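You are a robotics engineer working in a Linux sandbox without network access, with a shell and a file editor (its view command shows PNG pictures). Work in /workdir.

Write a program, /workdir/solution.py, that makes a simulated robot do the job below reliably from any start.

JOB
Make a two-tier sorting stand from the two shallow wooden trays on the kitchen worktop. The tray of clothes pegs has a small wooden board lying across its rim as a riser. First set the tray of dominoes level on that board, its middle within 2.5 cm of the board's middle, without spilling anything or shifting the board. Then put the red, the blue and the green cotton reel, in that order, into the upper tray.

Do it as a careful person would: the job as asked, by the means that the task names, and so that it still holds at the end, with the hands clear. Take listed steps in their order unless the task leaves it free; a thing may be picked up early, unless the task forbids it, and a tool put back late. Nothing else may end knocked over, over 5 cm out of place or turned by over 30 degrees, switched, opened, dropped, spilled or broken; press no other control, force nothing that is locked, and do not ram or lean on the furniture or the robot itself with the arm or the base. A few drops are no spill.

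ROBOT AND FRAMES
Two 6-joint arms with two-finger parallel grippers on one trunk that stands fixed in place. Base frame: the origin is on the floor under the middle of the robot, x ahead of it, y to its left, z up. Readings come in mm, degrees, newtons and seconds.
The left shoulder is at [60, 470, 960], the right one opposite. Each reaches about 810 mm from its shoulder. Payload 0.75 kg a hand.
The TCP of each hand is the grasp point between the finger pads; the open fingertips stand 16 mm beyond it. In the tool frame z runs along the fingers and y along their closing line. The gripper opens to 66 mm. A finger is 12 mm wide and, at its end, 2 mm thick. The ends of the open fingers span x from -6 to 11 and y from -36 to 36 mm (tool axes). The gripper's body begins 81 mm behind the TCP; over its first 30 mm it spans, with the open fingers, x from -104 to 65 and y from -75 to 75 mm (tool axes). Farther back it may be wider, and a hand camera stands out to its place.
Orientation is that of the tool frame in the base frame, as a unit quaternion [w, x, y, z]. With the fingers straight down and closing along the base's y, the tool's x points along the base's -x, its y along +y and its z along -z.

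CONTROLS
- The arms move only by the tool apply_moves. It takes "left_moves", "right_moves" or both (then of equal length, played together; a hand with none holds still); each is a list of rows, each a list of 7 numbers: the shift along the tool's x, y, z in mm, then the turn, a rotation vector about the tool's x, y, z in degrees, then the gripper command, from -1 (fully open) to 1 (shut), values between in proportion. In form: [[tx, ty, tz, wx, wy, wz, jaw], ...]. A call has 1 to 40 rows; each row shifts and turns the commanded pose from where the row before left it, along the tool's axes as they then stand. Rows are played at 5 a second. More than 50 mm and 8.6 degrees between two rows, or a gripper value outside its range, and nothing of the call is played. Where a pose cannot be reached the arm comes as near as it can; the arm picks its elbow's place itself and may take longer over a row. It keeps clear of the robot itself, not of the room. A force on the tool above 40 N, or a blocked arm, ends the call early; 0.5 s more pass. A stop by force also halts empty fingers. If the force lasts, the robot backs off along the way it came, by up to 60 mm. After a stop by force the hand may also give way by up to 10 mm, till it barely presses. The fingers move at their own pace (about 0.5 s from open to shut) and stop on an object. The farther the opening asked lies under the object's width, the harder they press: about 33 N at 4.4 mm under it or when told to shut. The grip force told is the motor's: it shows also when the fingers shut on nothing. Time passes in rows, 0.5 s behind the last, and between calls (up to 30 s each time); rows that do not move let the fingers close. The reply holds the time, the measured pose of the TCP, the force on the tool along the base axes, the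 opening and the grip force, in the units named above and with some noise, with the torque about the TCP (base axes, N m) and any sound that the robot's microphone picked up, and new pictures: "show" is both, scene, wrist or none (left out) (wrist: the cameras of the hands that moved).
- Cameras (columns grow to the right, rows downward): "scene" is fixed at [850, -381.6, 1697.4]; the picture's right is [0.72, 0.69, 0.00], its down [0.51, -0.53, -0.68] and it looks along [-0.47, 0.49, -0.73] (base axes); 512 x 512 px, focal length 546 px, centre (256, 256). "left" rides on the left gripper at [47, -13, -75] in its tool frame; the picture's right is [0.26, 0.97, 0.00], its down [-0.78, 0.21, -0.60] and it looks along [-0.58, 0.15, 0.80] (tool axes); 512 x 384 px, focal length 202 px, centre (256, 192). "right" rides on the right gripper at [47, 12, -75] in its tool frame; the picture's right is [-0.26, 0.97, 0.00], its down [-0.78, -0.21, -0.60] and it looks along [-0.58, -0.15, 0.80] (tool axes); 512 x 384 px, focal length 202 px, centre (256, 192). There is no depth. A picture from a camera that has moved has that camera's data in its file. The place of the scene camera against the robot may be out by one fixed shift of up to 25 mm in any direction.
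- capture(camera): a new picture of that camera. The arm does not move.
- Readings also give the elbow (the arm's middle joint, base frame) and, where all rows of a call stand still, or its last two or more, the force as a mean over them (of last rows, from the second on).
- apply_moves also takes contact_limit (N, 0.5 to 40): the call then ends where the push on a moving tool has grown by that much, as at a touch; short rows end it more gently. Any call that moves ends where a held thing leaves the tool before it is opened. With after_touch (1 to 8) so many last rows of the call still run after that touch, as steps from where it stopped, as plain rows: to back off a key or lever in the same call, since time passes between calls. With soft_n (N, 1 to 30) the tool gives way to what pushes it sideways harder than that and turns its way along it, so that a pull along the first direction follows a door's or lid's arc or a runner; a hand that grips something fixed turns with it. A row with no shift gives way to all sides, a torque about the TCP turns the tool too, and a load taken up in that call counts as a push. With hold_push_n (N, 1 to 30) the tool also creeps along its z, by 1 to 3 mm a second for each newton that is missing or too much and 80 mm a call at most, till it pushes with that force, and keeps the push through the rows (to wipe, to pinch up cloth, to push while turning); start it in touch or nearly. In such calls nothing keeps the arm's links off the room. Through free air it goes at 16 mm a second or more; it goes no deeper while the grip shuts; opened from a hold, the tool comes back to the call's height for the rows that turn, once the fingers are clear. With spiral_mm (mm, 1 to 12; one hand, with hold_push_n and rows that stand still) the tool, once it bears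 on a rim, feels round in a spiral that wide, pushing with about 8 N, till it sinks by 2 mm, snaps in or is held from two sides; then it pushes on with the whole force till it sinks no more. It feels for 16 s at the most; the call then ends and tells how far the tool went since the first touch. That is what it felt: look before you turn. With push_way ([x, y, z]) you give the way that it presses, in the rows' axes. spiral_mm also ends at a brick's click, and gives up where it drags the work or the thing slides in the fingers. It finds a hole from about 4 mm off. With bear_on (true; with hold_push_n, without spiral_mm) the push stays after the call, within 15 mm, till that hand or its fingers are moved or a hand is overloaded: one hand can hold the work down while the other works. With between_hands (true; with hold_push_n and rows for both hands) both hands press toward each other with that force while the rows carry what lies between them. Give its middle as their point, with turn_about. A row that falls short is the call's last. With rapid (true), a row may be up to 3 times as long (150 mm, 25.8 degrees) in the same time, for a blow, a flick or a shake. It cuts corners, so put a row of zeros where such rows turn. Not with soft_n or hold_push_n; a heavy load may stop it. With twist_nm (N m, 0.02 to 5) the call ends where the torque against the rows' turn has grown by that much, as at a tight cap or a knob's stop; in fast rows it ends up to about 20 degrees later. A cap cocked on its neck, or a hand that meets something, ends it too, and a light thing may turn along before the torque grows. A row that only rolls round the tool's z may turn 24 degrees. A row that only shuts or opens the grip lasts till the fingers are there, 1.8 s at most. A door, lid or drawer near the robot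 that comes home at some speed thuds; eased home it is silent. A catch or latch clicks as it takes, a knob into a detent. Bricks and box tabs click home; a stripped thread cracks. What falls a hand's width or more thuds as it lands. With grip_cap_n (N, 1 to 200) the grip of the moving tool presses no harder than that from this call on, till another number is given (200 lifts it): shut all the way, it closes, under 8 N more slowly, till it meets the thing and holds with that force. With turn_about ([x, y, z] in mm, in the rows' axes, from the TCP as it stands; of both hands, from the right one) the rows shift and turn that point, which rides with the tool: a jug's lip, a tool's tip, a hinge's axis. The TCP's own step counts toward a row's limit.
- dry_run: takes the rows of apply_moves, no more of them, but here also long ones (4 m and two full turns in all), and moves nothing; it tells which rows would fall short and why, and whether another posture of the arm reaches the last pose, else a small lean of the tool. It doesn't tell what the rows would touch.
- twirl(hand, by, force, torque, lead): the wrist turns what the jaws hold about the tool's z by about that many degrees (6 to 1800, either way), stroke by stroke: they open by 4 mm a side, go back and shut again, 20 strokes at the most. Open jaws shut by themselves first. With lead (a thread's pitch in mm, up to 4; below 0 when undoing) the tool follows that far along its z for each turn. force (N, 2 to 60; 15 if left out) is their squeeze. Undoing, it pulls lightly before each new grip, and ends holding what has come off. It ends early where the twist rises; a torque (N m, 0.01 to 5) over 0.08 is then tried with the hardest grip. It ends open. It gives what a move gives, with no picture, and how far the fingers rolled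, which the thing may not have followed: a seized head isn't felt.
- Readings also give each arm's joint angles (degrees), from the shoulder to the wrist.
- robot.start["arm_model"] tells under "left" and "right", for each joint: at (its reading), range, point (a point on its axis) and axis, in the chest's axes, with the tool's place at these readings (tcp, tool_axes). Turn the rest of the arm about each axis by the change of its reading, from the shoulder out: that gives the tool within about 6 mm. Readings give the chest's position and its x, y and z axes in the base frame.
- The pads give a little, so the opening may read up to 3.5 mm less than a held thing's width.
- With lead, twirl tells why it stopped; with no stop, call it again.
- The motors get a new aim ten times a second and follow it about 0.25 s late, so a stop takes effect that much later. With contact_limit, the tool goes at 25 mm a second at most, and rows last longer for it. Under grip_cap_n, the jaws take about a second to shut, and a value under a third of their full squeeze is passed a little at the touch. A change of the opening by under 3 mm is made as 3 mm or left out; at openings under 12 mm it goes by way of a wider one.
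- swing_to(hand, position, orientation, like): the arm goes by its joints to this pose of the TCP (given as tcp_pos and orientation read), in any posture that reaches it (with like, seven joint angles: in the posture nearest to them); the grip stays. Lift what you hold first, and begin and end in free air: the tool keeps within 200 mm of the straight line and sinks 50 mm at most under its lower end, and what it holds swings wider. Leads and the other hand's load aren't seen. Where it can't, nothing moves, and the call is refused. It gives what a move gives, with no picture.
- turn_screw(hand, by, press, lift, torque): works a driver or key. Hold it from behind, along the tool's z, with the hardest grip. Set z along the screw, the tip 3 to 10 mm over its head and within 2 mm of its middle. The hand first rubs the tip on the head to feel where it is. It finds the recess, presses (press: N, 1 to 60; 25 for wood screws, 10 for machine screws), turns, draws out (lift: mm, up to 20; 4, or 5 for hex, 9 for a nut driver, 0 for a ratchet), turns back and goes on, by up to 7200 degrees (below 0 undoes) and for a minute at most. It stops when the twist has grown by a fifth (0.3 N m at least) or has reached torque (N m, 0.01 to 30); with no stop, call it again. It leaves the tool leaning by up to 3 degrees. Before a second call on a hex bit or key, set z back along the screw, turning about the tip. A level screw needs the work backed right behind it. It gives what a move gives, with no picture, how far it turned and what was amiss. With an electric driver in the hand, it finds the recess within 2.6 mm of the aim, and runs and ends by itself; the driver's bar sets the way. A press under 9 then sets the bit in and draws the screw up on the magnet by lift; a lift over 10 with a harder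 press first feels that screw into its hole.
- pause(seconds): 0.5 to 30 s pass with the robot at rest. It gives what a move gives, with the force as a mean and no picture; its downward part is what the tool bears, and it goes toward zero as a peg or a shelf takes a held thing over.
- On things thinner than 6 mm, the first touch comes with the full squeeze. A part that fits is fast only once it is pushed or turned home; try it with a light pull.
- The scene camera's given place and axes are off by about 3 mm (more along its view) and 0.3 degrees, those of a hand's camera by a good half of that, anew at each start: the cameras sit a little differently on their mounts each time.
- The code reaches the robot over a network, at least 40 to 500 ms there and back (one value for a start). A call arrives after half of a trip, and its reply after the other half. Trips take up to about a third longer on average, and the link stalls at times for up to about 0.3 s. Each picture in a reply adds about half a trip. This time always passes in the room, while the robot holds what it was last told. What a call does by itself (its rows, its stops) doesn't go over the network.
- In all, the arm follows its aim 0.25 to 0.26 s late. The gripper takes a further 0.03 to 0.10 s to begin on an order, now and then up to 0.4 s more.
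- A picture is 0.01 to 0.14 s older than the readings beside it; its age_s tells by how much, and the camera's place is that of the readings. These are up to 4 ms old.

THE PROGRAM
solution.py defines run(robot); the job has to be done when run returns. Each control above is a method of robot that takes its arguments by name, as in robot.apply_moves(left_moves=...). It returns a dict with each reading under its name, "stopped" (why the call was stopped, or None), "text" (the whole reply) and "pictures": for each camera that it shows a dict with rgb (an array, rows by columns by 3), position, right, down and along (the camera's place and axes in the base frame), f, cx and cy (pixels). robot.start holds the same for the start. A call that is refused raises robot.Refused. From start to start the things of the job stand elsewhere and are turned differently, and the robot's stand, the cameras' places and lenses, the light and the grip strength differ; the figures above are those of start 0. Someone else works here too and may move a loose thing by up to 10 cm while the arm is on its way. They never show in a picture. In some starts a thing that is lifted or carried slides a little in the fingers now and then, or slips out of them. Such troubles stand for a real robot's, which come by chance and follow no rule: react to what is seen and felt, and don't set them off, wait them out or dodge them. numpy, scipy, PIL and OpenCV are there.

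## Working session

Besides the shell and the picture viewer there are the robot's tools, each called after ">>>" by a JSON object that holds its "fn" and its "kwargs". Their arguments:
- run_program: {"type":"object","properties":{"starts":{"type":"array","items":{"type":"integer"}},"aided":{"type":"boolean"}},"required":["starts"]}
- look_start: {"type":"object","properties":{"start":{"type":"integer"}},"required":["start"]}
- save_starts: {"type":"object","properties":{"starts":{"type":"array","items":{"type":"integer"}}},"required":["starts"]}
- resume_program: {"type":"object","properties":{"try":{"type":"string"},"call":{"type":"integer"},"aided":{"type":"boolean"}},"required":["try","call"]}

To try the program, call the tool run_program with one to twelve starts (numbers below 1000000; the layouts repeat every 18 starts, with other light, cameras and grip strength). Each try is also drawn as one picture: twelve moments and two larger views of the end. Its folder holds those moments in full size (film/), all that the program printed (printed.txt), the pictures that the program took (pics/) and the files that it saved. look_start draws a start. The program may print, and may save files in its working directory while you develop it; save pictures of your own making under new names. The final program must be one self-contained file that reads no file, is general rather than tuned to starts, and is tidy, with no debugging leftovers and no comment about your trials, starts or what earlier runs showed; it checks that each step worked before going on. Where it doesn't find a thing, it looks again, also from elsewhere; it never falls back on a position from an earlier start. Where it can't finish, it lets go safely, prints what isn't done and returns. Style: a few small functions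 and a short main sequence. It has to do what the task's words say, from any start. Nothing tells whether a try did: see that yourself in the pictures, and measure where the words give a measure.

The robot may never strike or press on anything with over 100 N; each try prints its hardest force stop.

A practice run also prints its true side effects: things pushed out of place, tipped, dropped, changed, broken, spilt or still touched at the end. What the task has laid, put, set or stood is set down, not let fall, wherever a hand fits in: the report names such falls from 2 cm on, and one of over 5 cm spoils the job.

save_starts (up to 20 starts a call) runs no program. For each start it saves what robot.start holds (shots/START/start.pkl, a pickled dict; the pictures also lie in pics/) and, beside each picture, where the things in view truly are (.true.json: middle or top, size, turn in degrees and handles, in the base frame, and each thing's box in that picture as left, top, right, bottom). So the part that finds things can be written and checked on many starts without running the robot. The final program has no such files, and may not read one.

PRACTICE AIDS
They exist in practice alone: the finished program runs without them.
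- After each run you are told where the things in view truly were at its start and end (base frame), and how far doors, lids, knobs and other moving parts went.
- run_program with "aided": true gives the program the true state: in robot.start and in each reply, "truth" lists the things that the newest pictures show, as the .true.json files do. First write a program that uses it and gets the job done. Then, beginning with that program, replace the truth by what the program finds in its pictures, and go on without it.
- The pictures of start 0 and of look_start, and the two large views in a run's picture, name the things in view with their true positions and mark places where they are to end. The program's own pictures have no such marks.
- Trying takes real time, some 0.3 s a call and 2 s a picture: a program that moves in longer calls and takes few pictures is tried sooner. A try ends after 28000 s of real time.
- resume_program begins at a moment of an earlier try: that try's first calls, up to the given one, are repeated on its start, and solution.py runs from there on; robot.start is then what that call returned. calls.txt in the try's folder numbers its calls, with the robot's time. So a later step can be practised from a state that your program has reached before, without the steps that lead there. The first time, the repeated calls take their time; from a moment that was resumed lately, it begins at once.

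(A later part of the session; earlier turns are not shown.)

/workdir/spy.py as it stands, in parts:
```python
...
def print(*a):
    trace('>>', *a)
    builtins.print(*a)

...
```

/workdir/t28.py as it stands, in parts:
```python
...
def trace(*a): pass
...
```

```bash
cd /workdir; python3 - <<'E'
import re
for s in (112,108):
    L=[l.rstrip()[:175] for l in open(f'runs/021_start{s}/trace.txt') if 'capture' not in l and not l.startswith('   fit')]
    i=[k for k,l in enumerate(L) if l.startswith('put')][0]
    print('==',s, [l for l in L if l.startswith('placed')])
    print('\n'.join(L[i-4:i+(75 if s==112 else 45)]))
E
```

```text
== 112 ['placed 372.0065520483867', 'placed 35.345371161667146', 'placed 0.8362740587050688']
 #97 136s r [ 500 -179  966] z [ 23  40 -35] F [14  7 -4] op 28.5 32  [ 509 -181  963]t23 [ 328 -357  924] [ 336 -197  924]
 #98 138s r [ 500 -180  967] z [ 23  39 -35] F [12  7 -4] op 50.3 0  [ 513 -136  919]t90 [ 328 -357  924] [ 336 -197  924]
 #99 139s r [ 500 -180  967] z [ 23  40 -35] F [14  7 -4] op 0.0 23  [ 513 -136  919]t90 [ 328 -357  924] [ 336 -197  924]
follow base [375.7 -11.7 909.5] tray [375.5 -10.8 985.6] [-0.   0.1 -1.5]
put [36.9 35.1 41.9]
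 #101 142s r [ 500 -179  968] z [ 23  40 -34] F [15  7 -3] op 47.6 0  [ 513 -136  919]t90 [ 328 -357  924] [ 336 -197  924]
 #102 144s r [ 478 -225 1035] z [ 23  40 -34] F [15  6 -3] op 47.6 0  [ 513 -136  919]t90 [ 328 -357  924] [ 336 -197  924]
in tray? red [60.1 86.  27. ] 0.05
 #104 145s r [ 480 -226 1110] z [ 23  40 -35] F [ 2  1 -9] op 47.6 0  [ 513 -136  919]t90 [ 328 -357  924] [ 336 -197  924]
 #105 147s r [ 265 -566 1161] z [ -1   1 -57] F [ 3  0 -7] op 47.6 0  [ 513 -136  919]t90 [ 328 -357  924] [ 336 -197  924]
on worktop? red [ 519.  -117.8  923.5] 0.96
in tray? red [-102. -108.   27.] 0.02
plan red -3
 #107 153s r [ 490 -176 1117] z [ 16  29 -47] F [-15  -8  -8] op 55.8 0  [ 513 -136  919]t90 [ 328 -357  924] [ 336 -197  924]
 #108 154s r [ 497 -171  996] z [ 16  29 -47] F [1 0 6] op 55.8 0  [ 513 -136  919]t90 [ 328 -357  924] [ 336 -197  924]
 #109 155s r [ 497 -174  987] z [ 15  29 -47] F [-2  0  4] op 55.8 0  [ 513 -136  919]t90 [ 328 -357  924] [ 336 -197  924]
close red [-20.1  78.1  -0. ] 0.21 lying
 #111 157s r [ 497 -174  986] z [ 15  29 -47] F [-2  1  4] op 55.8 0  [ 513 -136  919]t90 [ 328 -357  924] [ 336 -197  924]
 #112 158s r [ 484 -208 1041] z [ 13  28 -48] F [ 1  2 -8] op 55.8 0  [ 513 -136  919]t90 [ 328 -357  924] [ 336 -197  924]
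 #113 160s r [ 482 -210 1064] z [ 15  29 -47] F [ 4  1 -6] op 55.8 0  [ 513 -136  919]t90 [ 328 -357  924] [ 336 -197  924]
plan red -4
 #114 161s r [ 484 -209 1124] z [ 16  29 -47] F [-6 -2 -8] op 55.8 0  [ 513 -136  919]t90 [ 328 -357  924] [ 336 -197  924]
 #115 163s r [ 441 -106 1129] z [ 13   8 -55] F [-18 -19 -16] op 55.8 0  [ 513 -136  919]t90 [ 328 -357  924] [ 336 -197  924]
 #116 165s r [ 476  -69 1011] z [ 13   9 -55] F [-5 -4  6] op 55.8 0  [ 519 -138  919]t90 [ 328 -357  924] [ 336 -197  924]
 #117 166s r [ 482  -70 1005] z [ 13   9 -55] F [-6 -4 10] op 55.8 0  [ 519 -138  919]t90 [ 328 -357  924] [ 336 -197  924]
close red [26.7 29.5  0. ] 0.09 lying
 #119 167s r [ 485  -73 1004] z [ 13   9 -55] F [ 3  0 11] op 55.4 0  [ 519 -138  919]t90 [ 328 -357  924] [ 336 -197  924]
 #120 169s r [ 464  -89 1055] z [ 10   6 -56] F [-4 -3 -9] op 55.8 0  [ 519 -138  919]t90 [ 328 -357  924] [ 336 -197  924]
 #121 170s r [ 467  -89 1087] z [ 12   8 -55] F [ 0  1 -7] op 55.8 0  [ 519 -138  919]t90 [ 328 -357  924] [ 336 -197  924]
 #122 171s r [ 450 -105 1123] z [ 13   9 -55] F [22 20 12] op 55.8 0  [ 519 -138  919]t90 [ 328 -357  924] [ 336 -197  924]
 #123 173s r [ 266 -567 1165] z [ -1   0 -57] F [11 -4  7] op 55.8 0  [ 519 -138  919]t90 [ 328 -357  924] [ 336 -197  924]
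on worktop? red [ 526.5 -120.7  923.5] 0.73
in tray? red [-105.   -87.2   27. ] 0.02
plan red -3
 #125 178s r [ 494 -183 1113] z [ 17  32 -44] F [-14  -7  -6] op 55.8 0  [ 519 -138  919]t90 [ 328 -357  924] [ 336 -197  924]
 #126 180s r [ 502 -178  991] z [ 17  33 -44] F [1 1 6] op 55.8 0  [ 519 -138  919]t90 [ 328 -357  924] [ 336 -197  924]
close red [-22.   96.9  -0. ] 0.14 lying
 #128 182s r [ 502 -178  990] z [ 17  33 -44] F [1 0 6] op 55.8 0  [ 519 -138  919]t90 [ 328 -357  924] [ 336 -197  924]
 #129 183s r [ 486 -218 1041] z [ 16  32 -45] F [ 1  2 -9] op 55.8 0  [ 519 -138  919]t90 [ 328 -357  924] [ 336 -197  924]
 #130 184s r [ 486 -218 1064] z [ 17  32 -44] F [ 2  1 -9] op 55.8 0  [ 519 -138  919]t90 [ 328 -357  924] [ 336 -197  924]
 #131 185s r [ 488 -216 1119] z [ 18  33 -44] F [ 0  0 -8] op 55.8 0  [ 519 -138  919]t90 [ 328 -357  924] [ 336 -197  924]
 #132 187s r [ 266 -566 1165] z [ -1   0 -57] F [11 -4  8] op 55.8 0  [ 519 -138  919]t90 [ 328 -357  924] [ 336 -197  924]
on worktop? red [ 526.6 -120.6  923.5] 0.70
in tray? red [-105.  -105.3   27. ] 0.01
plan red -3
 #134 192s r [ 493 -182 1113] z [ 17  32 -45] F [-14  -8  -6] op 55.8 0  [ 519 -138  919]t90 [ 328 -357  924] [ 336 -197  924]
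 #135 194s r [ 500 -179  992] z [ 17  33 -44] F [2 0 7] op 55.8 0  [ 519 -138  919]t90 [ 328 -357  924] [ 336 -197  924]
 #136 194s r [ 502 -181  983] z [ 17  32 -44] F [-2 -1  5] op 55.8 0  [ 519 -138  919]t90 [ 328 -357  924] [ 336 -197  924]
close red [-26.7  85.2   0. ] 0.17 lying
 #138 196s r [ 502 -181  983] z [ 17  32 -44] F [-2  0  4] op 55.8 0  [ 519 -138  919]t90 [ 328 -357  924] [ 336 -197  924]
 #139 198s r [ 488 -221 1033] z [ 16  32 -45] F [ 2  2 -9] op 55.8 0  [ 519 -138  919]t90 [ 328 -357  924] [ 336 -197  924]
 #140 199s r [ 487 -222 1060] z [ 17  32 -44] F [ 2  1 -9] op 55.8 0  [ 519 -138  919]t90 [ 328 -357  924] [ 336 -197  924]
 #141 200s r [ 489 -218 1117] z [ 18  32 -44] F [ 1 -1 -8] op 65.5 0  [ 519 -138  919]t90 [ 328 -357  924] [ 336 -197  924]
 #142 202s r [ 272 -353 1133] z [ 18  10 -54] F [9 3 4] op 65.5 0  [ 519 -138  919]t90 [ 328 -357  924] [ 336 -197  924]
 #143 203s r [ 271 -357 1118] z [ 16   9 -54] F [5 5 8] op 65.5 0  [ 519 -138  919]t90 [ 328 -357  924] [ 336 -197  924]
 #144 204s r [ 274 -355 1075] z [ 16  10 -54] F [10  6  7] op 65.5 0  [ 519 -138  919]t90 [ 328 -357  924] [ 336 -197  924]
on worktop? red [ 511.7 -120.   923.5] 0.58
in tray? red [-24.2  64.3  27. ] 0.14
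plan red 1
 #146 206s r [ 271 -356 1114] z [ 17  10 -54] F [ -4  -4 -10] op 55.8 0  [ 519 -138  919]t90 [ 328 -357  924] [ 336 -197  924]
 #147 209s r [ 480 -179 1115] z [  0  19 -54] F [-23 -12 -15] op 55.8 0  [ 519 -138  919]t90 [ 328 -357  924] [ 336 -197  924]
 #148 211s r [ 507 -164 1001] z [  0  20 -54] F [2 2 7] op 55.8 0  [ 519 -138  919]t90 [ 328 -357  924] [ 336 -197  924]
close red [ 9.4 -0.7  0. ] 0.35 lying
on worktop? red [ 522.6 -121.7  923.5] 0.33
on worktop? blue [ 353.3 -128.1  928.5] 0.08
on worktop? green None 0.00
 #150 213s r [ 516 -152  962] z [  0  19 -54] F [-2 -2  5] op 55.8 0  [ 519 -138  919]t90 [ 328 -357  924] [ 336 -197  924]
close red [12.9  0.6  0. ] 0.31 lying
 #152 214s r [ 516 -152  961] z [  0  19 -54] F [-2 -2  4] op 55.8 0  [ 519 -138  919]t90 [ 328 -357  924] [ 336 -197  924]
 #153 216s r [ 519 -170 1037] z [ -1  19 -54] F [-18  -9  -9] op 55.8 0  [ 519 -138  919]t90 [ 328 -357  924] [ 336 -197  924]
plan red -2
 #154 218s r [ 491 -185 1103] z [ -2  18 -54] F [ 2  2 -8] op 55.8 0  [ 519 -138  919]t90 [ 328 -357  924] [ 336 -197  924]
 #155 220s r [ 507 -185 1119] z [ 12  34 -45] F [21  9 10] op 55.8 0  [ 519 -138  919]t90 [ 328 -357  924] [ 336 -197  924]
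 #156 222s r [ 499 -188 1001] z [ 13  35 -43] F [7 2 4] op 55.8 0  [ 519 -138  919]t90 [ 328 -357  924] [ 336 -197  924]
 #157 223s r [ 507 -184  986] z [ 11  35 -44] F [-15  -6  -2] op 55.8 0  [ 519 -138  919]t90 [ 328 -357  924] [ 336 -197  924]
close red [-36.7  98.7   0. ] 0.18 lying
 #159 225s r [ 507 -184  986] z [ 11  35 -44] F [-13  -6   0] op 55.8 0  [ 519 -138  919]t90 [ 328 -357  924] [ 336 -197  924]
 #160 226s r [ 500 -222 1041] z [ 10  35 -45] F [ 2  1 -9] op 55.8 0  [ 519 -138  919]t90 [ 328 -357  924] [ 336 -197  924]
 #161 227s r [ 498 -226 1062] z [ 11  35 -44] F [ 4  2 -7] op 55.8 0  [ 519 -138  919]t90 [ 328 -357  924] [ 336 -197  924]
== 108 ['placed 220.62577619610397', 'placed 33.309270728565124', 'placed 33.29285264290609', 'placed 1.8756780098121053']
 #119 189s r [ 556 -216  954] z [ 50  19 -22] F [15  8 -4] op 28.2 22  [ 566 -234  944]t21 [ 467 -213  924] [ 623 -176  924]
 #120 190s r [ 556 -216  956] z [ 50  19 -21] F [13  7 -6] op 50.2 0  [ 607 -214  919]t90 [ 467 -213  924] [ 623 -176  924]
 #121 192s r [ 555 -215  956] z [ 50  19 -21] F [11  5 -5] op 0.0 18  [ 607 -214  919]t90 [ 467 -213  924] [ 623 -176  924]
follow base [512.7   9.2 907.2] tray [512.5  11.1 983. ] [-0.   0.  -0.2]
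put [36.2 53.9 42. ]
 #123 195s r [ 555 -215  955] z [ 50  19 -21] F [ 7  7 -7] op 47.5 0  [ 607 -214  919]t90 [ 467 -213  924] [ 623 -176  924]
 #124 196s r [ 504 -241 1010] z [ 50  19 -21] F [13  7 -4] op 47.5 0  [ 607 -214  919]t90 [ 467 -213  924] [ 623 -176  924]
in tray? red None 0.00
 #126 199s r [ 504 -240 1107] z [ 50  19 -22] F [ 2 -2 -5] op 47.5 0  [ 607 -214  919]t90 [ 467 -213  924] [ 623 -176  924]
 #127 201s r [ 263 -567 1162] z [ -2   1 -57] F [  1   1 -10] op 47.5 0  [ 607 -214  919]t90 [ 467 -213  924] [ 623 -176  924]
on worktop? red [ 599.5 -224.8  921.2] 0.90
in tray? red [  98.5 -103.6   32. ] 0.05
plan red 3
 #129 206s r [ 578 -229 1114] z [ 25   6 -51] F [-24 -12 -13] op 55.5 0  [ 607 -214  919]t90 [ 467 -213  924] [ 623 -176  924]
 #130 208s r [ 582 -226  981] z [ 24   6 -52] F [22 12  3] op 55.5 0  [ 607 -214  919]t90 [ 467 -213  924] [ 623 -176  924]
 #131 209s r [ 582 -230  992] z [ 24   6 -51] F [10  5 -3] op 55.5 0  [ 607 -214  919]t90 [ 467 -213  924] [ 623 -176  924]
close red [-1.3  4.9  0. ] 0.25 lying
on worktop? red [ 596.7 -221.2  921.2] 0.35
on worktop? blue [ 618.6 -156.6  921.2] 0.07
on worktop? green [ 607.5 -186.2  926.2] 0.28
 #133 211s r [ 592 -222  983] z [ 26   7 -51] F [-15  -8  -2] op 55.5 0  [ 607 -214  919]t90 [ 467 -213  924] [ 623 -176  924]
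 #134 213s r [ 594 -218  961] z [ 25   6 -51] F [-18  -9  -2] op 55.5 0  [ 607 -214  919]t90 [ 467 -213  924] [ 623 -176  924]
close red [2. 1. 0.] 0.10 lying
 #136 214s r [ 594 -218  961] z [ 25   6 -51] F [-14  -8  -2] op 55.5 0  [ 607 -214  919]t90 [ 467 -213  924] [ 623 -176  924]
 #137 216s r [ 574 -227 1022] z [ 23   5 -52] F [-2 -3 -9] op 55.5 0  [ 607 -214  919]t90 [ 467 -213  924] [ 623 -176  924]
 #138 218s r [ 569 -228 1045] z [ 24   6 -51] F [ -2  -1 -11] op 55.5 0  [ 607 -214  919]t90 [ 467 -213  924] [ 623 -176  924]
 #139 219s r [ 568 -229 1138] z [ 26   7 -50] F [-25 -12 -17] op 65.5 0  [ 607 -214  919]t90 [ 467 -213  924] [ 623 -176  924]
 #140 220s r [ 569 -228 1123] z [ 25   7 -51] F [5 3 9] op 65.5 0  [ 607 -214  919]t90 [ 467 -213  924] [ 623 -176  924]
 #141 222s r [ 419 -295 1108] z [ 19   6 -54] F [14  8  7] op 65.5 0  [ 607 -214  919]t90 [ 467 -213  924] [ 623 -176  924]
 #142 223s r [ 413 -298 1076] z [ 19   7 -53] F [14  8  7] op 65.5 0  [ 607 -214  919]t90 [ 467 -213  924] [ 623 -176  924]
on worktop? red [ 584.7 -232.6  921.2] 0.25
in tray? red [-15.   31.1  27. ] 0.09
 #144 225s r [ 411 -300 1112] z [ 19   7 -53] F [-3 -2 -9] op 65.5 0  [ 607 -214  919]t90 [ 467 -213  924] [ 623 -176  924]
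 #145 227s r [ 349 -403 1126] z [ 22   3 -53] F [11  4  8] op 65.5 0  [ 607 -214  919]t90 [ 467 -213  924] [ 623 -176  924]
 #146 228s r [ 342 -406 1077] z [ 20   3 -53] F [11  2  8] op 65.5 0  [ 607 -214  919]t90 [ 467 -213  924] [ 623 -176  924]
on worktop? red [ 570.6 -241.4  921.2] 0.21
in tray? red [-30.6 -57.9  27. ] 0.04
 #148 230s r [ 339 -406 1112] z [ 21   3 -53] F [ -6  -1 -10] op 65.5 0  [ 607 -214  919]t90 [ 467 -213  924] [ 623 -176  924]
 #149 232s r [ 515 -336 1117] z [ 21   3 -53] F [-18  -6 -12] op 65.5 0  [ 607 -214  919]t90 [ 467 -213  924] [ 623 -176  924]
 #150 233s r [ 518 -334 1074] z [ 21   3 -53] F [13  4  8] op 65.5 0  [ 607 -214  919]t90 [ 467 -213  924] [ 623 -176  924]
on worktop? red [ 586.9 -230.3  921.2] 0.27
in tray? red [104.3 -84.9  32. ] 0.16
 #152 236s r [ 516 -334 1119] z [ 21   3 -53] F [-17  -6 -13] op 65.5 0  [ 607 -214  919]t90 [ 467 -213  924] [ 623 -176  924]
 #153 238s r [ 430 -142 1151] z [ 23  18 -49] F [-12 -12 -12] op 65.5 0  [ 607 -214  919]t90 [ 467 -213  924] [ 623 -176  924]
on worktop? red [ 589.4 -227.1  921.2] 0.47
in tray? red [ 93.8 -39.1  32. ] 0.11
plan red 12
 #155 242s r [ 564 -234 1118] z [ 29   8 -49] F [-20  -9 -12] op 55.5 0  [ 607 -214  919]t90 [ 467 -213  924] [ 623 -176  924]
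 #156 243s r [ 567 -233  998] z [ 29   8 -49] F [4 3 6] op 55.5 0  [ 607 -214  919]t90 [ 467 -213  924] [ 623 -176  924]
```

View /workdir/runs/021_start112/film.png

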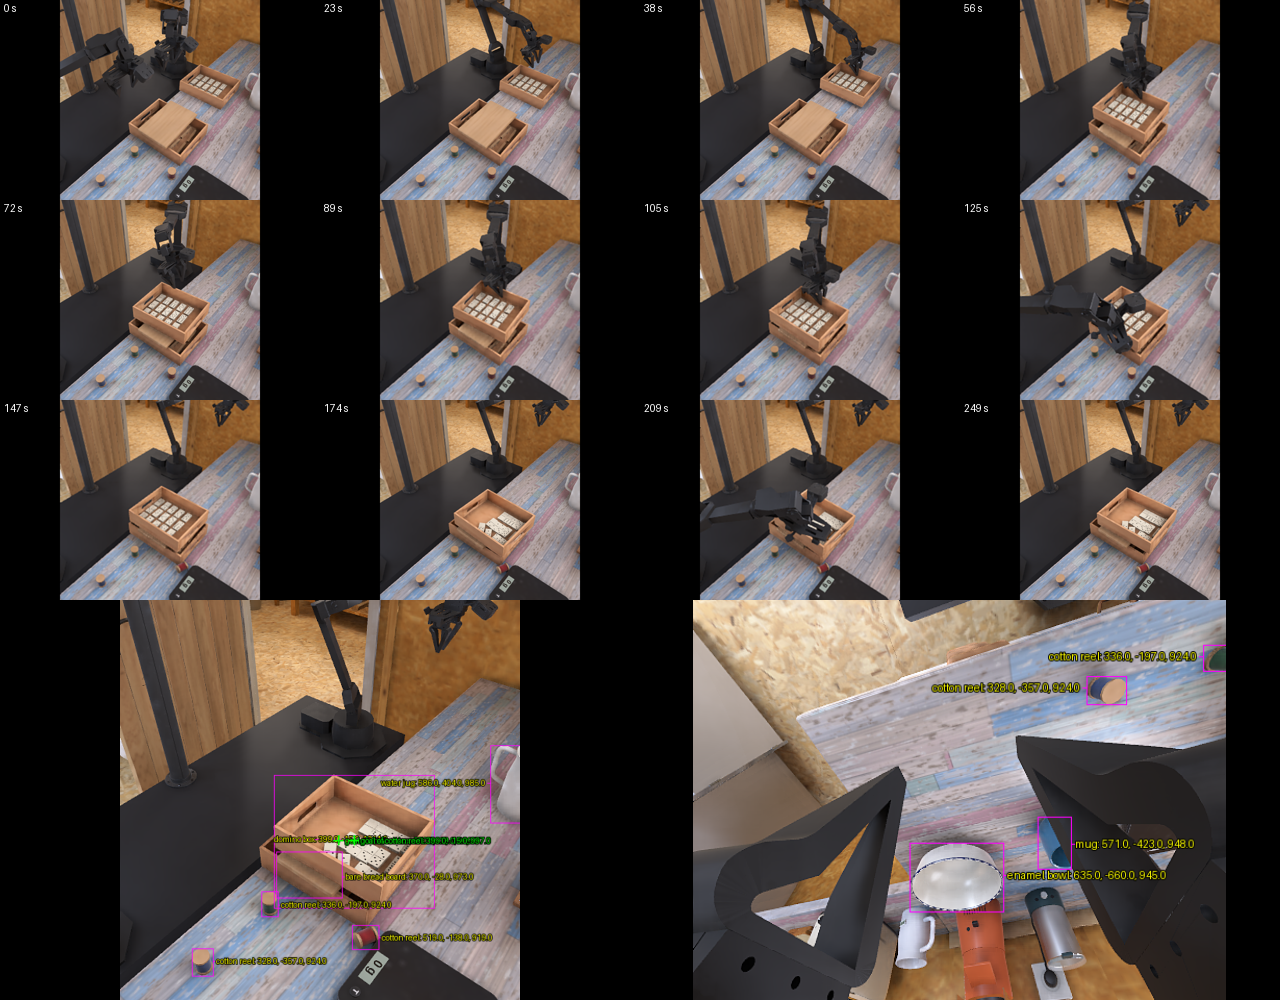

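```bash
cd /workdir && ls && cat build.sh mk_exp.py && wc -l src/*.py && cat src/a_geometry.py src/b_vision.py
```

```text
build.sh
c_reels_old.py
ch.py
dbg
dev.py
dom.py
exp1.py
exp2.py
exp3.py
exp_base.py
mk_exp.py
mont.py
offs.pkl
pics
rep.py
runs
shots
solution.py
spy.py
src
src_old1
src_old2
src_old3
start0
summ.py
t1.py
t10.py
t11.py
t12.py
t13.py
t14.py
t15.py
t16.py
t2.py
t20.py
t21.py
t22.py
t23.py
t24.py
t25.py
t26.py
t27.py
t28.py
t3.py
t4.py
t5.py
t6.py
t7.py
t8.py
t9.py
top.py
tr.py
z_main_keep.py
#!/bin/bash
# dev build
cd /workdir
cat src/[a-y]_*.py spy.py src/z_main.py > solution.py
cat >> solution.py <<'EOT'


_run = run
def run(robot):
    import traceback
    try:
        _run(Spy(robot))
    except Exception:
        trace(traceback.format_exc()); print("CRASH")
EOT
python3 -c "import ast;ast.parse(open('solution.py').read())"
import sys,glob
src=''.join(open(f).read() for f in sorted(glob.glob('src/[a-y]_*.py')))+open('spy.py').read()
open('solution.py','w').write(src+'\n'+open(sys.argv[1]).read())
  121 src/a_geometry.py
  154 src/b_vision.py
   68 src/c_reels.py
  152 src/d_arm.py
  282 src/e_tray.py
  245 src/f_place.py
   38 src/z_main.py
 1060 total
import itertools

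import cv2
import numpy as np
from scipy.optimize import minimize
from scipy.spatial.transform import Rotation

# Lengths are in mm and angles in degrees. A pose is a 4 x 4 matrix; the origin of a thing is the middle of its foot.
WORKTOP = 905.0
TRAY = np.array([240.0, 200.0, 60.0])
PEG_TRAY = np.array([260.0, 200.0, 60.0])
BOARD = np.array([140.0, 220.0, 16.0])
BEVEL = np.array([2.0, 2.0, 1.0])
WALL, FLOOR, DOMINO = 7.0, 5.0, 8.0
REEL_RADIUS, REEL_HEIGHT = 15.0, 38.0
UP = np.array([0.0, 0.0, 1.0])


# ---------------------------------------------------------------- geometry

def turn(x=0.0, y=0.0, z=0.0):
    return Rotation.from_rotvec([x, y, z], degrees=True).as_matrix()


def turn_of(axes):
    return Rotation.from_matrix(axes).as_rotvec(degrees=True)


def pose(place=(0, 0, 0), axes=np.eye(3)):
    result = np.eye(4)
    result[:3, :3], result[:3, 3] = axes, place
    return result


def moved(frame, shift=(0, 0, 0), rotation=(0, 0, 0)):
    """The pose shifted along the base axes and turned about its own origin."""
    return pose(frame[:3, 3] + shift, turn(*rotation) @ frame[:3, :3])


def carry(frame, points):
    return np.asarray(points) @ frame[:3, :3].T + frame[:3, 3]


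def distance(one, other):
    """The level distance between two poses."""
    return np.linalg.norm(one[:2, 3] - other[:2, 3])


def yaw_of(frame):
    return np.degrees(np.arctan2(frame[1, 0], frame[0, 0]))


def tilt_of(frame):
    return np.degrees(np.arccos(np.clip(frame[2, 2], -1, 1)))


def levelled(frame):
    return pose(frame[:3, 3], turn(z=yaw_of(frame)))


def unit(vectors):
    return vectors / (np.linalg.norm(vectors, axis=-1, keepdims=True) + 1e-9)


def grid(*axes):
    return np.array(list(itertools.product(*axes)), float)


def slab(size, foot=0.0):
    return [np.array([[-size[0] / 2, -size[1] / 2, foot], [size[0] / 2, size[1] / 2, foot + size[2]]])]


def tray_boxes(size):
    x, y, z = size[0] / 2, size[1] / 2, size[2]
    walls = [[[-x, -y, 0], [WALL - x, y, z]], [[x - WALL, -y, 0], [x, y, z]],
             [[-x, -y, 0], [x, WALL - y, z]], [[-x, y - WALL, 0], [x, y, z]]]
    return [np.array(wall) for wall in walls] + slab([size[0], size[1], FLOOR])


def edge_points(box, rings=(0, 1), posts=True, spacing=6.0):
    """Points along the edges of a box, each with the direction of its edge."""
    points = []
    for axis in range(3 if posts else 2):
        ticks = [[box[0][i], box[1][i]] for i in range(3)]
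        ticks[2] = [box[k][2] for k in rings]
        ticks[axis] = np.arange(box[0][axis] + 8, box[1][axis] - 7, spacing)
        points += [[*point, *np.eye(3)[axis]] for point in grid(*ticks)]
    return np.array(points)


def tray_shape(size):
    inner = slab(size - [2 * WALL, 2 * WALL, 0])[0]
    return tray_boxes(size), np.vstack([edge_points(slab(size)[0]), edge_points(inner, rings=(1,), posts=False)])


def base_shape():
    """The peg tray with the board on it. The board's edges are rounded off."""
    boxes, edges = tray_shape(PEG_TRAY)
    board = slab(BOARD - BEVEL, PEG_TRAY[2])
    return boxes + board, np.vstack([edges, edge_points(board[0], rings=(1,), posts=False)])


# A shape is a list of solid boxes and an array of edge points.
TRAY_SHAPE = tray_shape(TRAY)
BASE_SHAPE = base_shape()
RISER_TOP = PEG_TRAY[2] + BOARD[2]


def first_hits(bodies, eye, rays):
    """How far each ray runs before it meets one of the (shape, pose) bodies, and whether it lands on a top face."""
    depth, on_top = np.full(len(rays), np.inf), np.zeros(len(rays), bool)
    for (boxes, _), frame in bodies:
        start, way = (eye - frame[:3, 3]) @ frame[:3, :3], rays @ frame[:3, :3] + 1e-12
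        for box in boxes:
            low, high = (box[0] - start) / way, (box[1] - start) / way
            enter = np.minimum(low, high)
            near = enter.max(1)
            hit = (near > 0) & (near < np.maximum(low, high).min(1)) & (near < depth)
            depth[hit], on_top[hit] = near[hit], (enter.argmax(1) == 2)[hit] & (box[1][2] - box[0][2] > FLOOR + 1)
    return depth, on_top


# ---------------------------------------------------------------- pictures

WOOD_HUE = 50.0
# How far a pose may be out, as x, y, z and the turns about them: in the scene camera and in that of a hand.
FIRM, LOOSE = (30, 30, 10, 0.3, 0.3, 10), (40, 40, 40, 12, 12, 12)


class View:
    """A picture with its camera."""

    def __init__(self, picture, correction=np.eye(4)):
        self.eye = carry(correction, picture['position'])
        self.axes = correction[:3, :3] @ np.array([picture['right'], picture['down'], picture['along']]).T
        self.focal = picture['f']
        self.centre = np.array([picture['cx'], picture['cy']]) - 0.5
        self.rgb = np.asarray(picture['rgb'], np.float32)
        self.logs = np.log(cv2.GaussianBlur(self.rgb, (0, 0), 0.7) + 12)
        self.yellow = self.rgb @ np.float32([1, 1, -2])
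        self.wood = self.hue_map(WOOD_HUE, 0.6)

    def hue_map(self, hue, spread):
        """How surely each pixel has that hue, an angle in the plane of log(red / green) and log(green / blue)."""
        chroma = self.logs[..., :2] - self.logs[..., 1:]
        pale = (self.logs.mean(2) > 4.5) & (np.linalg.norm(chroma, axis=2) < 0.22)
        if pale.sum() > 1000:
            chroma = chroma - np.median(chroma[pale], 0) * 0.7
        local = chroma @ turn(z=hue)[:2, :2].astype(np.float32)
        return np.clip((local[..., 0] - abs(local[..., 1]) / spread - 0.03) / 0.08, 0, 1) * (self.rgb.max(2) > 30)

    def project(self, points):
        local = (points - self.eye) @ self.axes
        return self.centre + self.focal * local[..., :2] / np.maximum(local[..., 2:], 1.0)

    def rays(self, pixels):
        flat = (pixels - self.centre) / self.focal
        return unit(np.concatenate([flat, np.ones_like(flat[..., :1])], -1) @ self.axes.T)

    def inside(self, pixels, margin=3):
        return np.all((pixels > margin) & (pixels < np.array(self.rgb.shape[1::-1]) - 1 - margin), -1)

    def scale(self, point):
        """Pixels per mm at that point."""
        return self.focal / np.linalg.norm(point - self.eye)


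def sample(image, pixels):
    flat = np.ascontiguousarray(pixels, np.float32).reshape(-1, pixels.shape[-2], 2)
    parts = [cv2.remap(image, flat[i:i + 30000], None, cv2.INTER_LINEAR, borderMode=cv2.BORDER_REPLICATE)
             for i in range(0, len(flat), 30000)]
    return np.concatenate(parts).reshape(pixels.shape[:-1] + image.shape[2:])


def visible_edges(view, shape, frame, others):
    """The edge points that the camera sees, and for each the way in the picture in which the wood gets paler."""
    points = carry(frame, shape[1][:, :3])
    pixels = view.project(points)
    along = unit(view.project(points + shape[1][:, 3:] @ frame[:3, :3].T) - pixels)
    across = along[:, ::-1] * [1, -1]
    far = np.linalg.norm(points - view.eye, axis=1)
    step = across * (view.focal / far)[:, None] * 0.6
    rank, nearest = [], np.inf
    for side in (1, -1):
        depth, on_top = first_hits([(shape, frame), *others], view.eye, view.rays(pixels + side * step))
        rank.append(np.isfinite(depth) + on_top * 1.0)
        nearest = np.minimum(nearest, depth)
    sign = np.sign(rank[0] - rank[1])
    keep = (sign != 0) & (abs(nearest - far) < 5) & view.inside(pixels)
    return shape[1][keep, :3], (across * sign[:, None])[keep]


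def edge_offsets(view, pixels, normals, reach):
    """For each point the offset along its normal of the best edge within reach, and that edge's strength."""
    steps = np.arange(-reach - 1.5, reach + 1.6, 0.5)
    line = pixels[:, None] + steps[:, None] * normals[:, None]
    beside = (normals[:, ::-1] * [1, -1])[:, None]
    colours = np.mean([sample(view.rgb, line + k * beside) for k in (-1, 0, 1)], 0)
    change = colours[:, 4:] - colours[:, :-4]
    rise = change @ [1, 1, -2]
    strength = np.where(rise > 0, np.sqrt(abs(rise) * np.linalg.norm(change, axis=2)), 0)
    steps = steps[2:-2]
    peak = (strength[:, 1:-1] >= strength[:, :-2]) & (strength[:, 1:-1] > strength[:, 2:])
    merit = np.sqrt(strength[:, 1:-1]) * peak * np.exp(-0.5 * (steps[1:-1] / reach) ** 2)
    best, rows = merit.argmax(1) + 1, np.arange(len(pixels))
    before, at, after = (strength[rows, best + k] for k in (-1, 0, 1))
    fraction = np.clip(0.5 * (before - after) / (before - 2 * at + after - 1e-6), -0.5, 0.5)
    return steps[best] + 0.5 * fraction, at * (merit.max(1) > 0)


def refine(view, shape, guess, others, slack):
    """Draws the guess onto the picture's edges. Gives the pose, and the share and number of edge points that fit."""
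    frame, total = guess, np.zeros(6)
    for reach in (8, 6, 4, 3, 2, 2):
        points, normals = visible_edges(view, shape, frame, others)
        if len(points) < 20:
            return guess, 0.0, 0
        reach = max(2, round(reach * view.scale(frame[:3, 3])))
        pixels = view.project(carry(frame, points))
        offsets, strength = edge_offsets(view, pixels, normals, reach)
        slopes = np.array([((view.project(carry(moved(frame, d[:3], d[3:]), points)) - pixels) * normals).sum(1) / 0.1
                           for d in np.eye(6) * 0.1]).T
        step, prior = np.zeros(6), np.diag(16 / np.square(slack))
        for _ in range(5):
            weight = np.minimum(strength / 25, 1) / (1 + ((offsets - slopes @ step) / (0.25 * reach)) ** 2)
            step = np.linalg.solve(slopes.T * weight @ slopes + prior, slopes.T @ (weight * offsets) - prior @ total)
        frame, total = moved(frame, step[:3], step[3:]), total + step
    fitting = (abs(offsets - slopes @ step) < 1) & (strength > 5)
    unhidden = sample(view.rgb, pixels + 1.5 * normals).max(1) > 65
    return frame, (fitting & unhidden).sum() / max(unhidden.sum(), 1), int((fitting & unhidden).sum())


def candidates(view, shape, guess, others, span, yaws):
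    """Scored shifts and turns of the guess at which the shape's edges are edges of wood in the picture, best first."""
    blur = 2 * view.scale(guess[:3, 3])
    yellow, wood = (cv2.GaussianBlur(image, (0, 0), blur) for image in (view.yellow, view.wood))
    ticks = np.arange(-(span // 6), span // 6 + 1) * 6.0
    shifts, found = grid(ticks, ticks, [0]), []
    for yaw in yaws:
        frame = moved(guess, rotation=(0, 0, yaw))
        points, normals = (part[::3] for part in visible_edges(view, shape, frame, others))
        if len(points) < 10:
            continue
        pixels = view.project(carry(frame, points) + shifts[:, None])
        inner, outer = pixels + 1.6 * blur * normals, pixels - 1.6 * blur * normals
        rise = np.clip((sample(yellow, inner) - sample(yellow, outer)) / 15, -0.5, 1)
        evidence = ((rise + 0.5) * sample(wood, inner) - 0.5) * view.inside(pixels)
        score = evidence.sum(1).reshape(len(ticks), -1) / (len(points) + 10)
        peaks = np.flatnonzero(score >= cv2.dilate(score, np.ones((3, 3))))
        found += [(score.flat[i], moved(frame, shifts[i])) for i in peaks[np.argsort(-score.flat[peaks])[:4]]]
    return sorted(found, key=lambda item: -item[0])


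def best_fit(fits):
    return max(fits, key=lambda fit: fit[1] ** 2 * fit[2], default=(None, 0.0, 0))


def locate(view, shape, guess, others=(), span=20, yaws=(0,), slack=FIRM):
    """The best fit of the shape near the guess."""
    starts = candidates(view, shape, guess, others, span, yaws)[:4]
    return best_fit([refine(view, shape, start, others, slack) for _, start in starts])


def search(view, shape, others=(), slack=FIRM):
    """The best fit of the shape anywhere on the worktop within the arms' reach."""
    found = []
    for x, y in grid([350, 550], range(-200, 601, 200)):
        found += candidates(view, shape, pose([x, y, WORKTOP]), (), 102, range(-84, 91, 6))
    starts = []
    for _, start in sorted(found, key=lambda item: -item[0]):
        if (len(starts) < 8 and all(distance(start, other) > 180 for _, other in others)
                and all(distance(start, other) > 25 or abs(yaw_of(start) - yaw_of(other)) > 15 for other in starts)):
            starts.append(start)
    return best_fit([locate(view, shape, start, others, 24, (-6, -3, 0, 3, 6), slack) for start in starts])
```

```bash
cd /workdir && cat src/c_reels.py src/d_arm.py
```

```text
# ---------------------------------------------------------------- reels in pictures

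HUES = {'red': 3.0, 'blue': -108.0, 'green': 124.0}
SURE, LIKELY = 0.45, 0.2
# A reel's origin is its middle, and its z is its axis. It stands, or lies in one of twelve directions.
REEL_RESTS = [pose(REEL_HEIGHT / 2 * UP)] + [pose(14 * UP, turn(z=yaw) @ turn(y=90)) for yaw in range(0, 180, 15)]


def circle(count):
    angles = np.arange(count) * 2 * np.pi / count
    return np.stack([np.cos(angles), np.sin(angles)], 1)


def reel_maps(view, colour):
    return view.hue_map(HUES[colour], 0.8), view.wood, view.logs.mean(2)


def reel_scores(view, maps, middles, axis):
    """How well a reel with that axis matches at each place: darker thread of its colour between wooden flanges."""
    def look(image, *parts):
        points = middles[:, None] + sum(way[:, None] * np.atleast_2d(amount)[..., None] for way, amount in parts)
        return sample(image, view.project(points))

    thread_map, wood_map, light = maps
    sight = unit(view.eye - middles)
    axis = np.sign(sight @ axis)[:, None] * axis
    side = unit(np.cross(axis, sight))
    front, upward = np.cross(side, axis), np.cross(sight, side)
    round_, along = grid([-0.7, 0, 0.7], [-11, -4, 3]).T
    body = (front, 13 * np.cos(round_)), (side, 13 * np.sin(round_)), (axis, along)
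    disc = (side, 9 * circle(6)[:, 0]), (front, 9 * circle(6)[:, 1]), (axis, 17)
    far_flange = (front, 14.5 * np.cos(round_[::3])), (side, 14.5 * np.sin(round_[::3])), (axis, -17)
    beside = (side, np.tile([-18, 18], 3)), (axis, np.repeat([-11, -4, 3], 2))
    squash = 15 * (axis * sight).sum(1, keepdims=True) + 2 * (front * sight).sum(1, keepdims=True)
    inner, outer = (look(view.yellow, (side, wide * circle(12)[:, 0]), (upward, high * circle(12)[:, 1]), (axis, 17))
                    for wide, high in ((12, np.maximum(squash - 3, 0)), (19, squash + 4)))
    bright = look(light, *disc).mean(1, keepdims=True)
    thread, spill = ((look(thread_map, *part) * np.clip((bright - look(light, *part)) / 0.25, 0, 1)).mean(1)
                     for part in (body, beside))
    outline = np.clip((inner - outer) / 40, 0, 1).mean(1)
    return (thread * (1 - 0.8 * spill) * look(wood_map, *disc).mean(1) * outline
            * (0.6 + 0.4 * look(wood_map, *far_flange).mean(1)))


def spot_reel(view, colour, around, span):
    """The likeliest pose of the reel within span of a point on the surface that bears it, and how well it matches."""
    maps, ticks = reel_maps(view, colour), np.arange(-span, span + 1, 3.0)
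    feet = around + grid(ticks, ticks, [0])
    facing = view.project(feet + 13 * UP + 10 * unit((view.eye - feet) * [1, 1, 0]))
    feet = feet[view.inside(facing) & (sample(cv2.dilate(maps[0], np.ones((5, 5))), facing[:, None])[:, 0] > 0.3)]
    best = (None, 0.0)
    for rest in REEL_RESTS if len(feet) else ():
        scores = reel_scores(view, maps, feet + rest[:3, 3], rest[:3, 2])
        near = np.linalg.norm(feet - feet[scores.argmax()], axis=1) < 8
        if scores.max() > best[1]:
            best = moved(rest, np.average(feet[near], 0, scores[near] ** 6)), scores.max()
    return best


def reel_slide(view, colour, reel):
    """How far below that pose the reel hangs in the fingers."""
    shifts = grid([-3, 0, 3], [-3, 0, 3], range(-26, 7, 2))
    scores = reel_scores(view, reel_maps(view, colour), reel[:3, 3] + shifts, reel[:3, 2])
    trace('slide', colour, '%.2f' % scores.max(), np.average(shifts, 0, scores ** 6 + 1e-12))
    return -np.average(shifts[:, 2], 0, scores ** 6) if scores.max() > LIKELY else 0.0


# ---------------------------------------------------------------- arms

DOWN = np.diag([-1.0, 1.0, -1.0])
WIDE = 66.0
SHOULDERS = {'left': np.array([60.0, 470.0, 960.0]), 'right': np.array([60.0, -470.0, 960.0])}
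WRIST_BACK, WRIST_REACH = 200.0, 595.0
TRAVEL_HEIGHT = WORKTOP + RISER_TOP + TRAY[2] + 75


def leaning(heading, lean):
    """Tool axes with the fingers down, but leaning toward that heading, and closing across it."""
    return turn(z=heading) @ turn(y=-lean) @ DOWN


def drawn_back(frame, length):
    return frame @ pose([0, 0, -length])


class Arm:
    """One arm. Its moves are steered by its readings, and its readings are put right by what its camera sees."""

    def __init__(self, robot, side):
        self.robot, self.side, self.outward = robot, side, np.sign(SHOULDERS[side][1])
        self.offset, self.skew = np.zeros(3), np.eye(3)
        self.width = WIDE
        self.note(robot.start)
        self.aim = self.read

    def note(self, reply):
        w, x, y, z = reply[self.side + '_orientation']
        self.read = pose(reply[self.side + '_tcp_pos'], Rotation.from_quat([x, y, z, w]).as_matrix())
        self.opening = reply[self.side + '_opening']
        self.squeeze = reply[self.side + '_finger_force']
        self.joints = reply[self.side + '_joint angles']
        self.stopped = reply['stopped']

    @property
    def tool(self):
        return moved(self.read, self.offset) @ pose(axes=self.skew)

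    def is_truly_at(self, tool):
        self.offset, self.skew = tool[:3, 3] - self.read[:3, 3], self.read[:3, :3].T @ tool[:3, :3]

    def from_shoulder(self, point):
        return point - self.offset - SHOULDERS[self.side]

    def heading_to(self, point):
        way = self.from_shoulder(point)
        return np.degrees(np.arctan2(way[1], way[0]))

    def stretch(self, goal):
        return np.linalg.norm(self.from_shoulder(carry(goal, [0, 0, -WRIST_BACK]))) - WRIST_REACH

    def within_reach(self, goal):
        """The pose drawn toward the shoulder, at its height, till the arm can get there."""
        while self.stretch(goal) > 0:
            goal = moved(goal, -5 * unit(self.from_shoulder(carry(goal, [0, 0, -WRIST_BACK])) * [1, 1, 0]))
        return goal

    def raised(self, frame):
        return self.within_reach(moved(frame, max(0, TRAVEL_HEIGHT + self.offset[2] - frame[2, 3]) * UP))

    def view(self):
        return View(self.robot.capture(camera=self.side)['pictures'][self.side], self.tool @ np.linalg.inv(self.read))

    def align(self, shape, frame, others):
        """Finds the true pose of the hand from how its camera sees a thing of known pose."""
        view, tcp = self.view(), self.tool[:3, 3]
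        fits = []
        for span, tilt in itertools.product((35, 75), ([0, 0], [3, 0], [-3, 0], [0, 3], [0, -3])):
            guess = pose(tcp, turn(*tilt)) @ moved(frame, -tcp)
            fits.append(locate(view, shape, guess, others, span, (-6, -3, 0, 3, 6), LOOSE))
            if fits[-1][1] > 0.9 and fits[-1][2] > 100:
                break
        seen, share, count = best_fit(fits)
        if share < 0.7 or count < 70:
            return False
        self.is_truly_at(frame @ np.linalg.inv(seen) @ self.tool)
        trace('align', self.side, '%.2f' % share, count, len(fits), 'offset', self.offset, 'skew', turn_of(self.skew))
        return True

    def play(self, rows, **options):
        jaw = 1 - 2 * self.width / WIDE
        rows = [[*map(float, row), float(jaw)] for row in rows]
        self.note(self.robot.apply_moves(**{self.side + '_moves': rows}, **options))

    def fingers(self, width):
        self.width = width
        self.play(np.zeros((3, 6)))

    def glide(self, shift, rotation=(0, 0, 0), speed=150, **options):
        """Shifts and turns the commanded pose in base axes, easing in and out. False where it was stopped."""
        count = int(np.clip(np.ceil(5 * max(np.linalg.norm(shift), 6 * np.linalg.norm(rotation)) / speed), 2, 39))
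        shares = np.linspace(0, 1, count + 1)
        path = [moved(self.aim, np.multiply(shift, s), np.multiply(rotation, s)) for s in shares ** 2 * (3 - 2 * shares)]
        steps = [np.linalg.inv(a) @ b for a, b in zip(path, path[1:])]
        self.play([[*step[:3, 3], *turn_of(step[:3, :3])] for step in steps], **options)
        self.aim = pose(self.read[:3, 3], path[-1][:3, :3]) if self.stopped else path[-1]
        return not self.stopped

    def miss(self, goal):
        return goal[:3, 3] - self.tool[:3, 3], turn_of(goal[:3, :3] @ self.tool[:3, :3].T)

    def is_at(self, goal, within):
        shift, rotation = self.miss(goal)
        return np.linalg.norm(shift) < within and np.linalg.norm(rotation) < 5

    def go(self, goal, within=8.0, **options):
        """Goes to the pose and makes up for what the soft joints leave of the way. False where it was stopped."""
        for _ in range(3):
            if not self.glide(*self.miss(goal), **options):
                return False
            if self.is_at(goal, within):
                break
        return True

    def land(self, goal, speed):
        """Comes down in stages, as the joints' friction makes the hand overshoot, and never rises again."""
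        for share in (0.4, 0.7, 1, 1, 1):
            shift, rotation = self.miss(goal)
            if shift[2] > (-8 if self.stopped else -2):
                break
            self.glide(shift * [1, 1, share if shift[2] < -10 else 1], rotation, speed)

    def travel(self, goal, within=8.0):
        """Goes up, across above the stand, and down to the pose."""
        stages = (self.raised(self.tool), 20), (self.raised(goal), 15), (goal, within)
        return all(self.is_at(stage, near) or self.go(stage, near) for stage, near in stages)

    def let_go(self, width):
        self.fingers(width)
        self.go(self.within_reach(moved(drawn_back(self.tool, 65), 25 * UP)), 20, speed=80)

    def lookout(self, point, heading, leans=(10, 20, 30, 40)):
        """A pose from which the hand's camera has a whole tray at that point in view above the fingers."""
        poses = [pose(point, leaning(heading, lean)) @ pose([85, 40 * self.outward, -215]) for lean in leans]
        return self.within_reach(next((frame for frame in poses if self.stretch(frame) < 0), poses[-1]))

    def park(self):
        """Takes the hand up and out of the scene camera's way."""
        goal = pose(SHOULDERS[self.side] + [200, 95 * self.outward, 210], DOWN)
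        if np.linalg.norm(goal[:3, 3] - self.read[:3, 3]) < 30:
            return
        if self.tool[2, 3] < TRAVEL_HEIGHT - 15:
            self.go(self.raised(self.tool), 15)
        try:
            self.note(self.robot.swing_to(hand=self.side, position=goal[:3, 3].tolist(), orientation=[0, 0, 1, 0],
                                          like=self.joints))
            self.aim = self.read if self.stopped else goal
        except self.robot.Refused:
            self.go(moved(goal, self.offset), 20)
```

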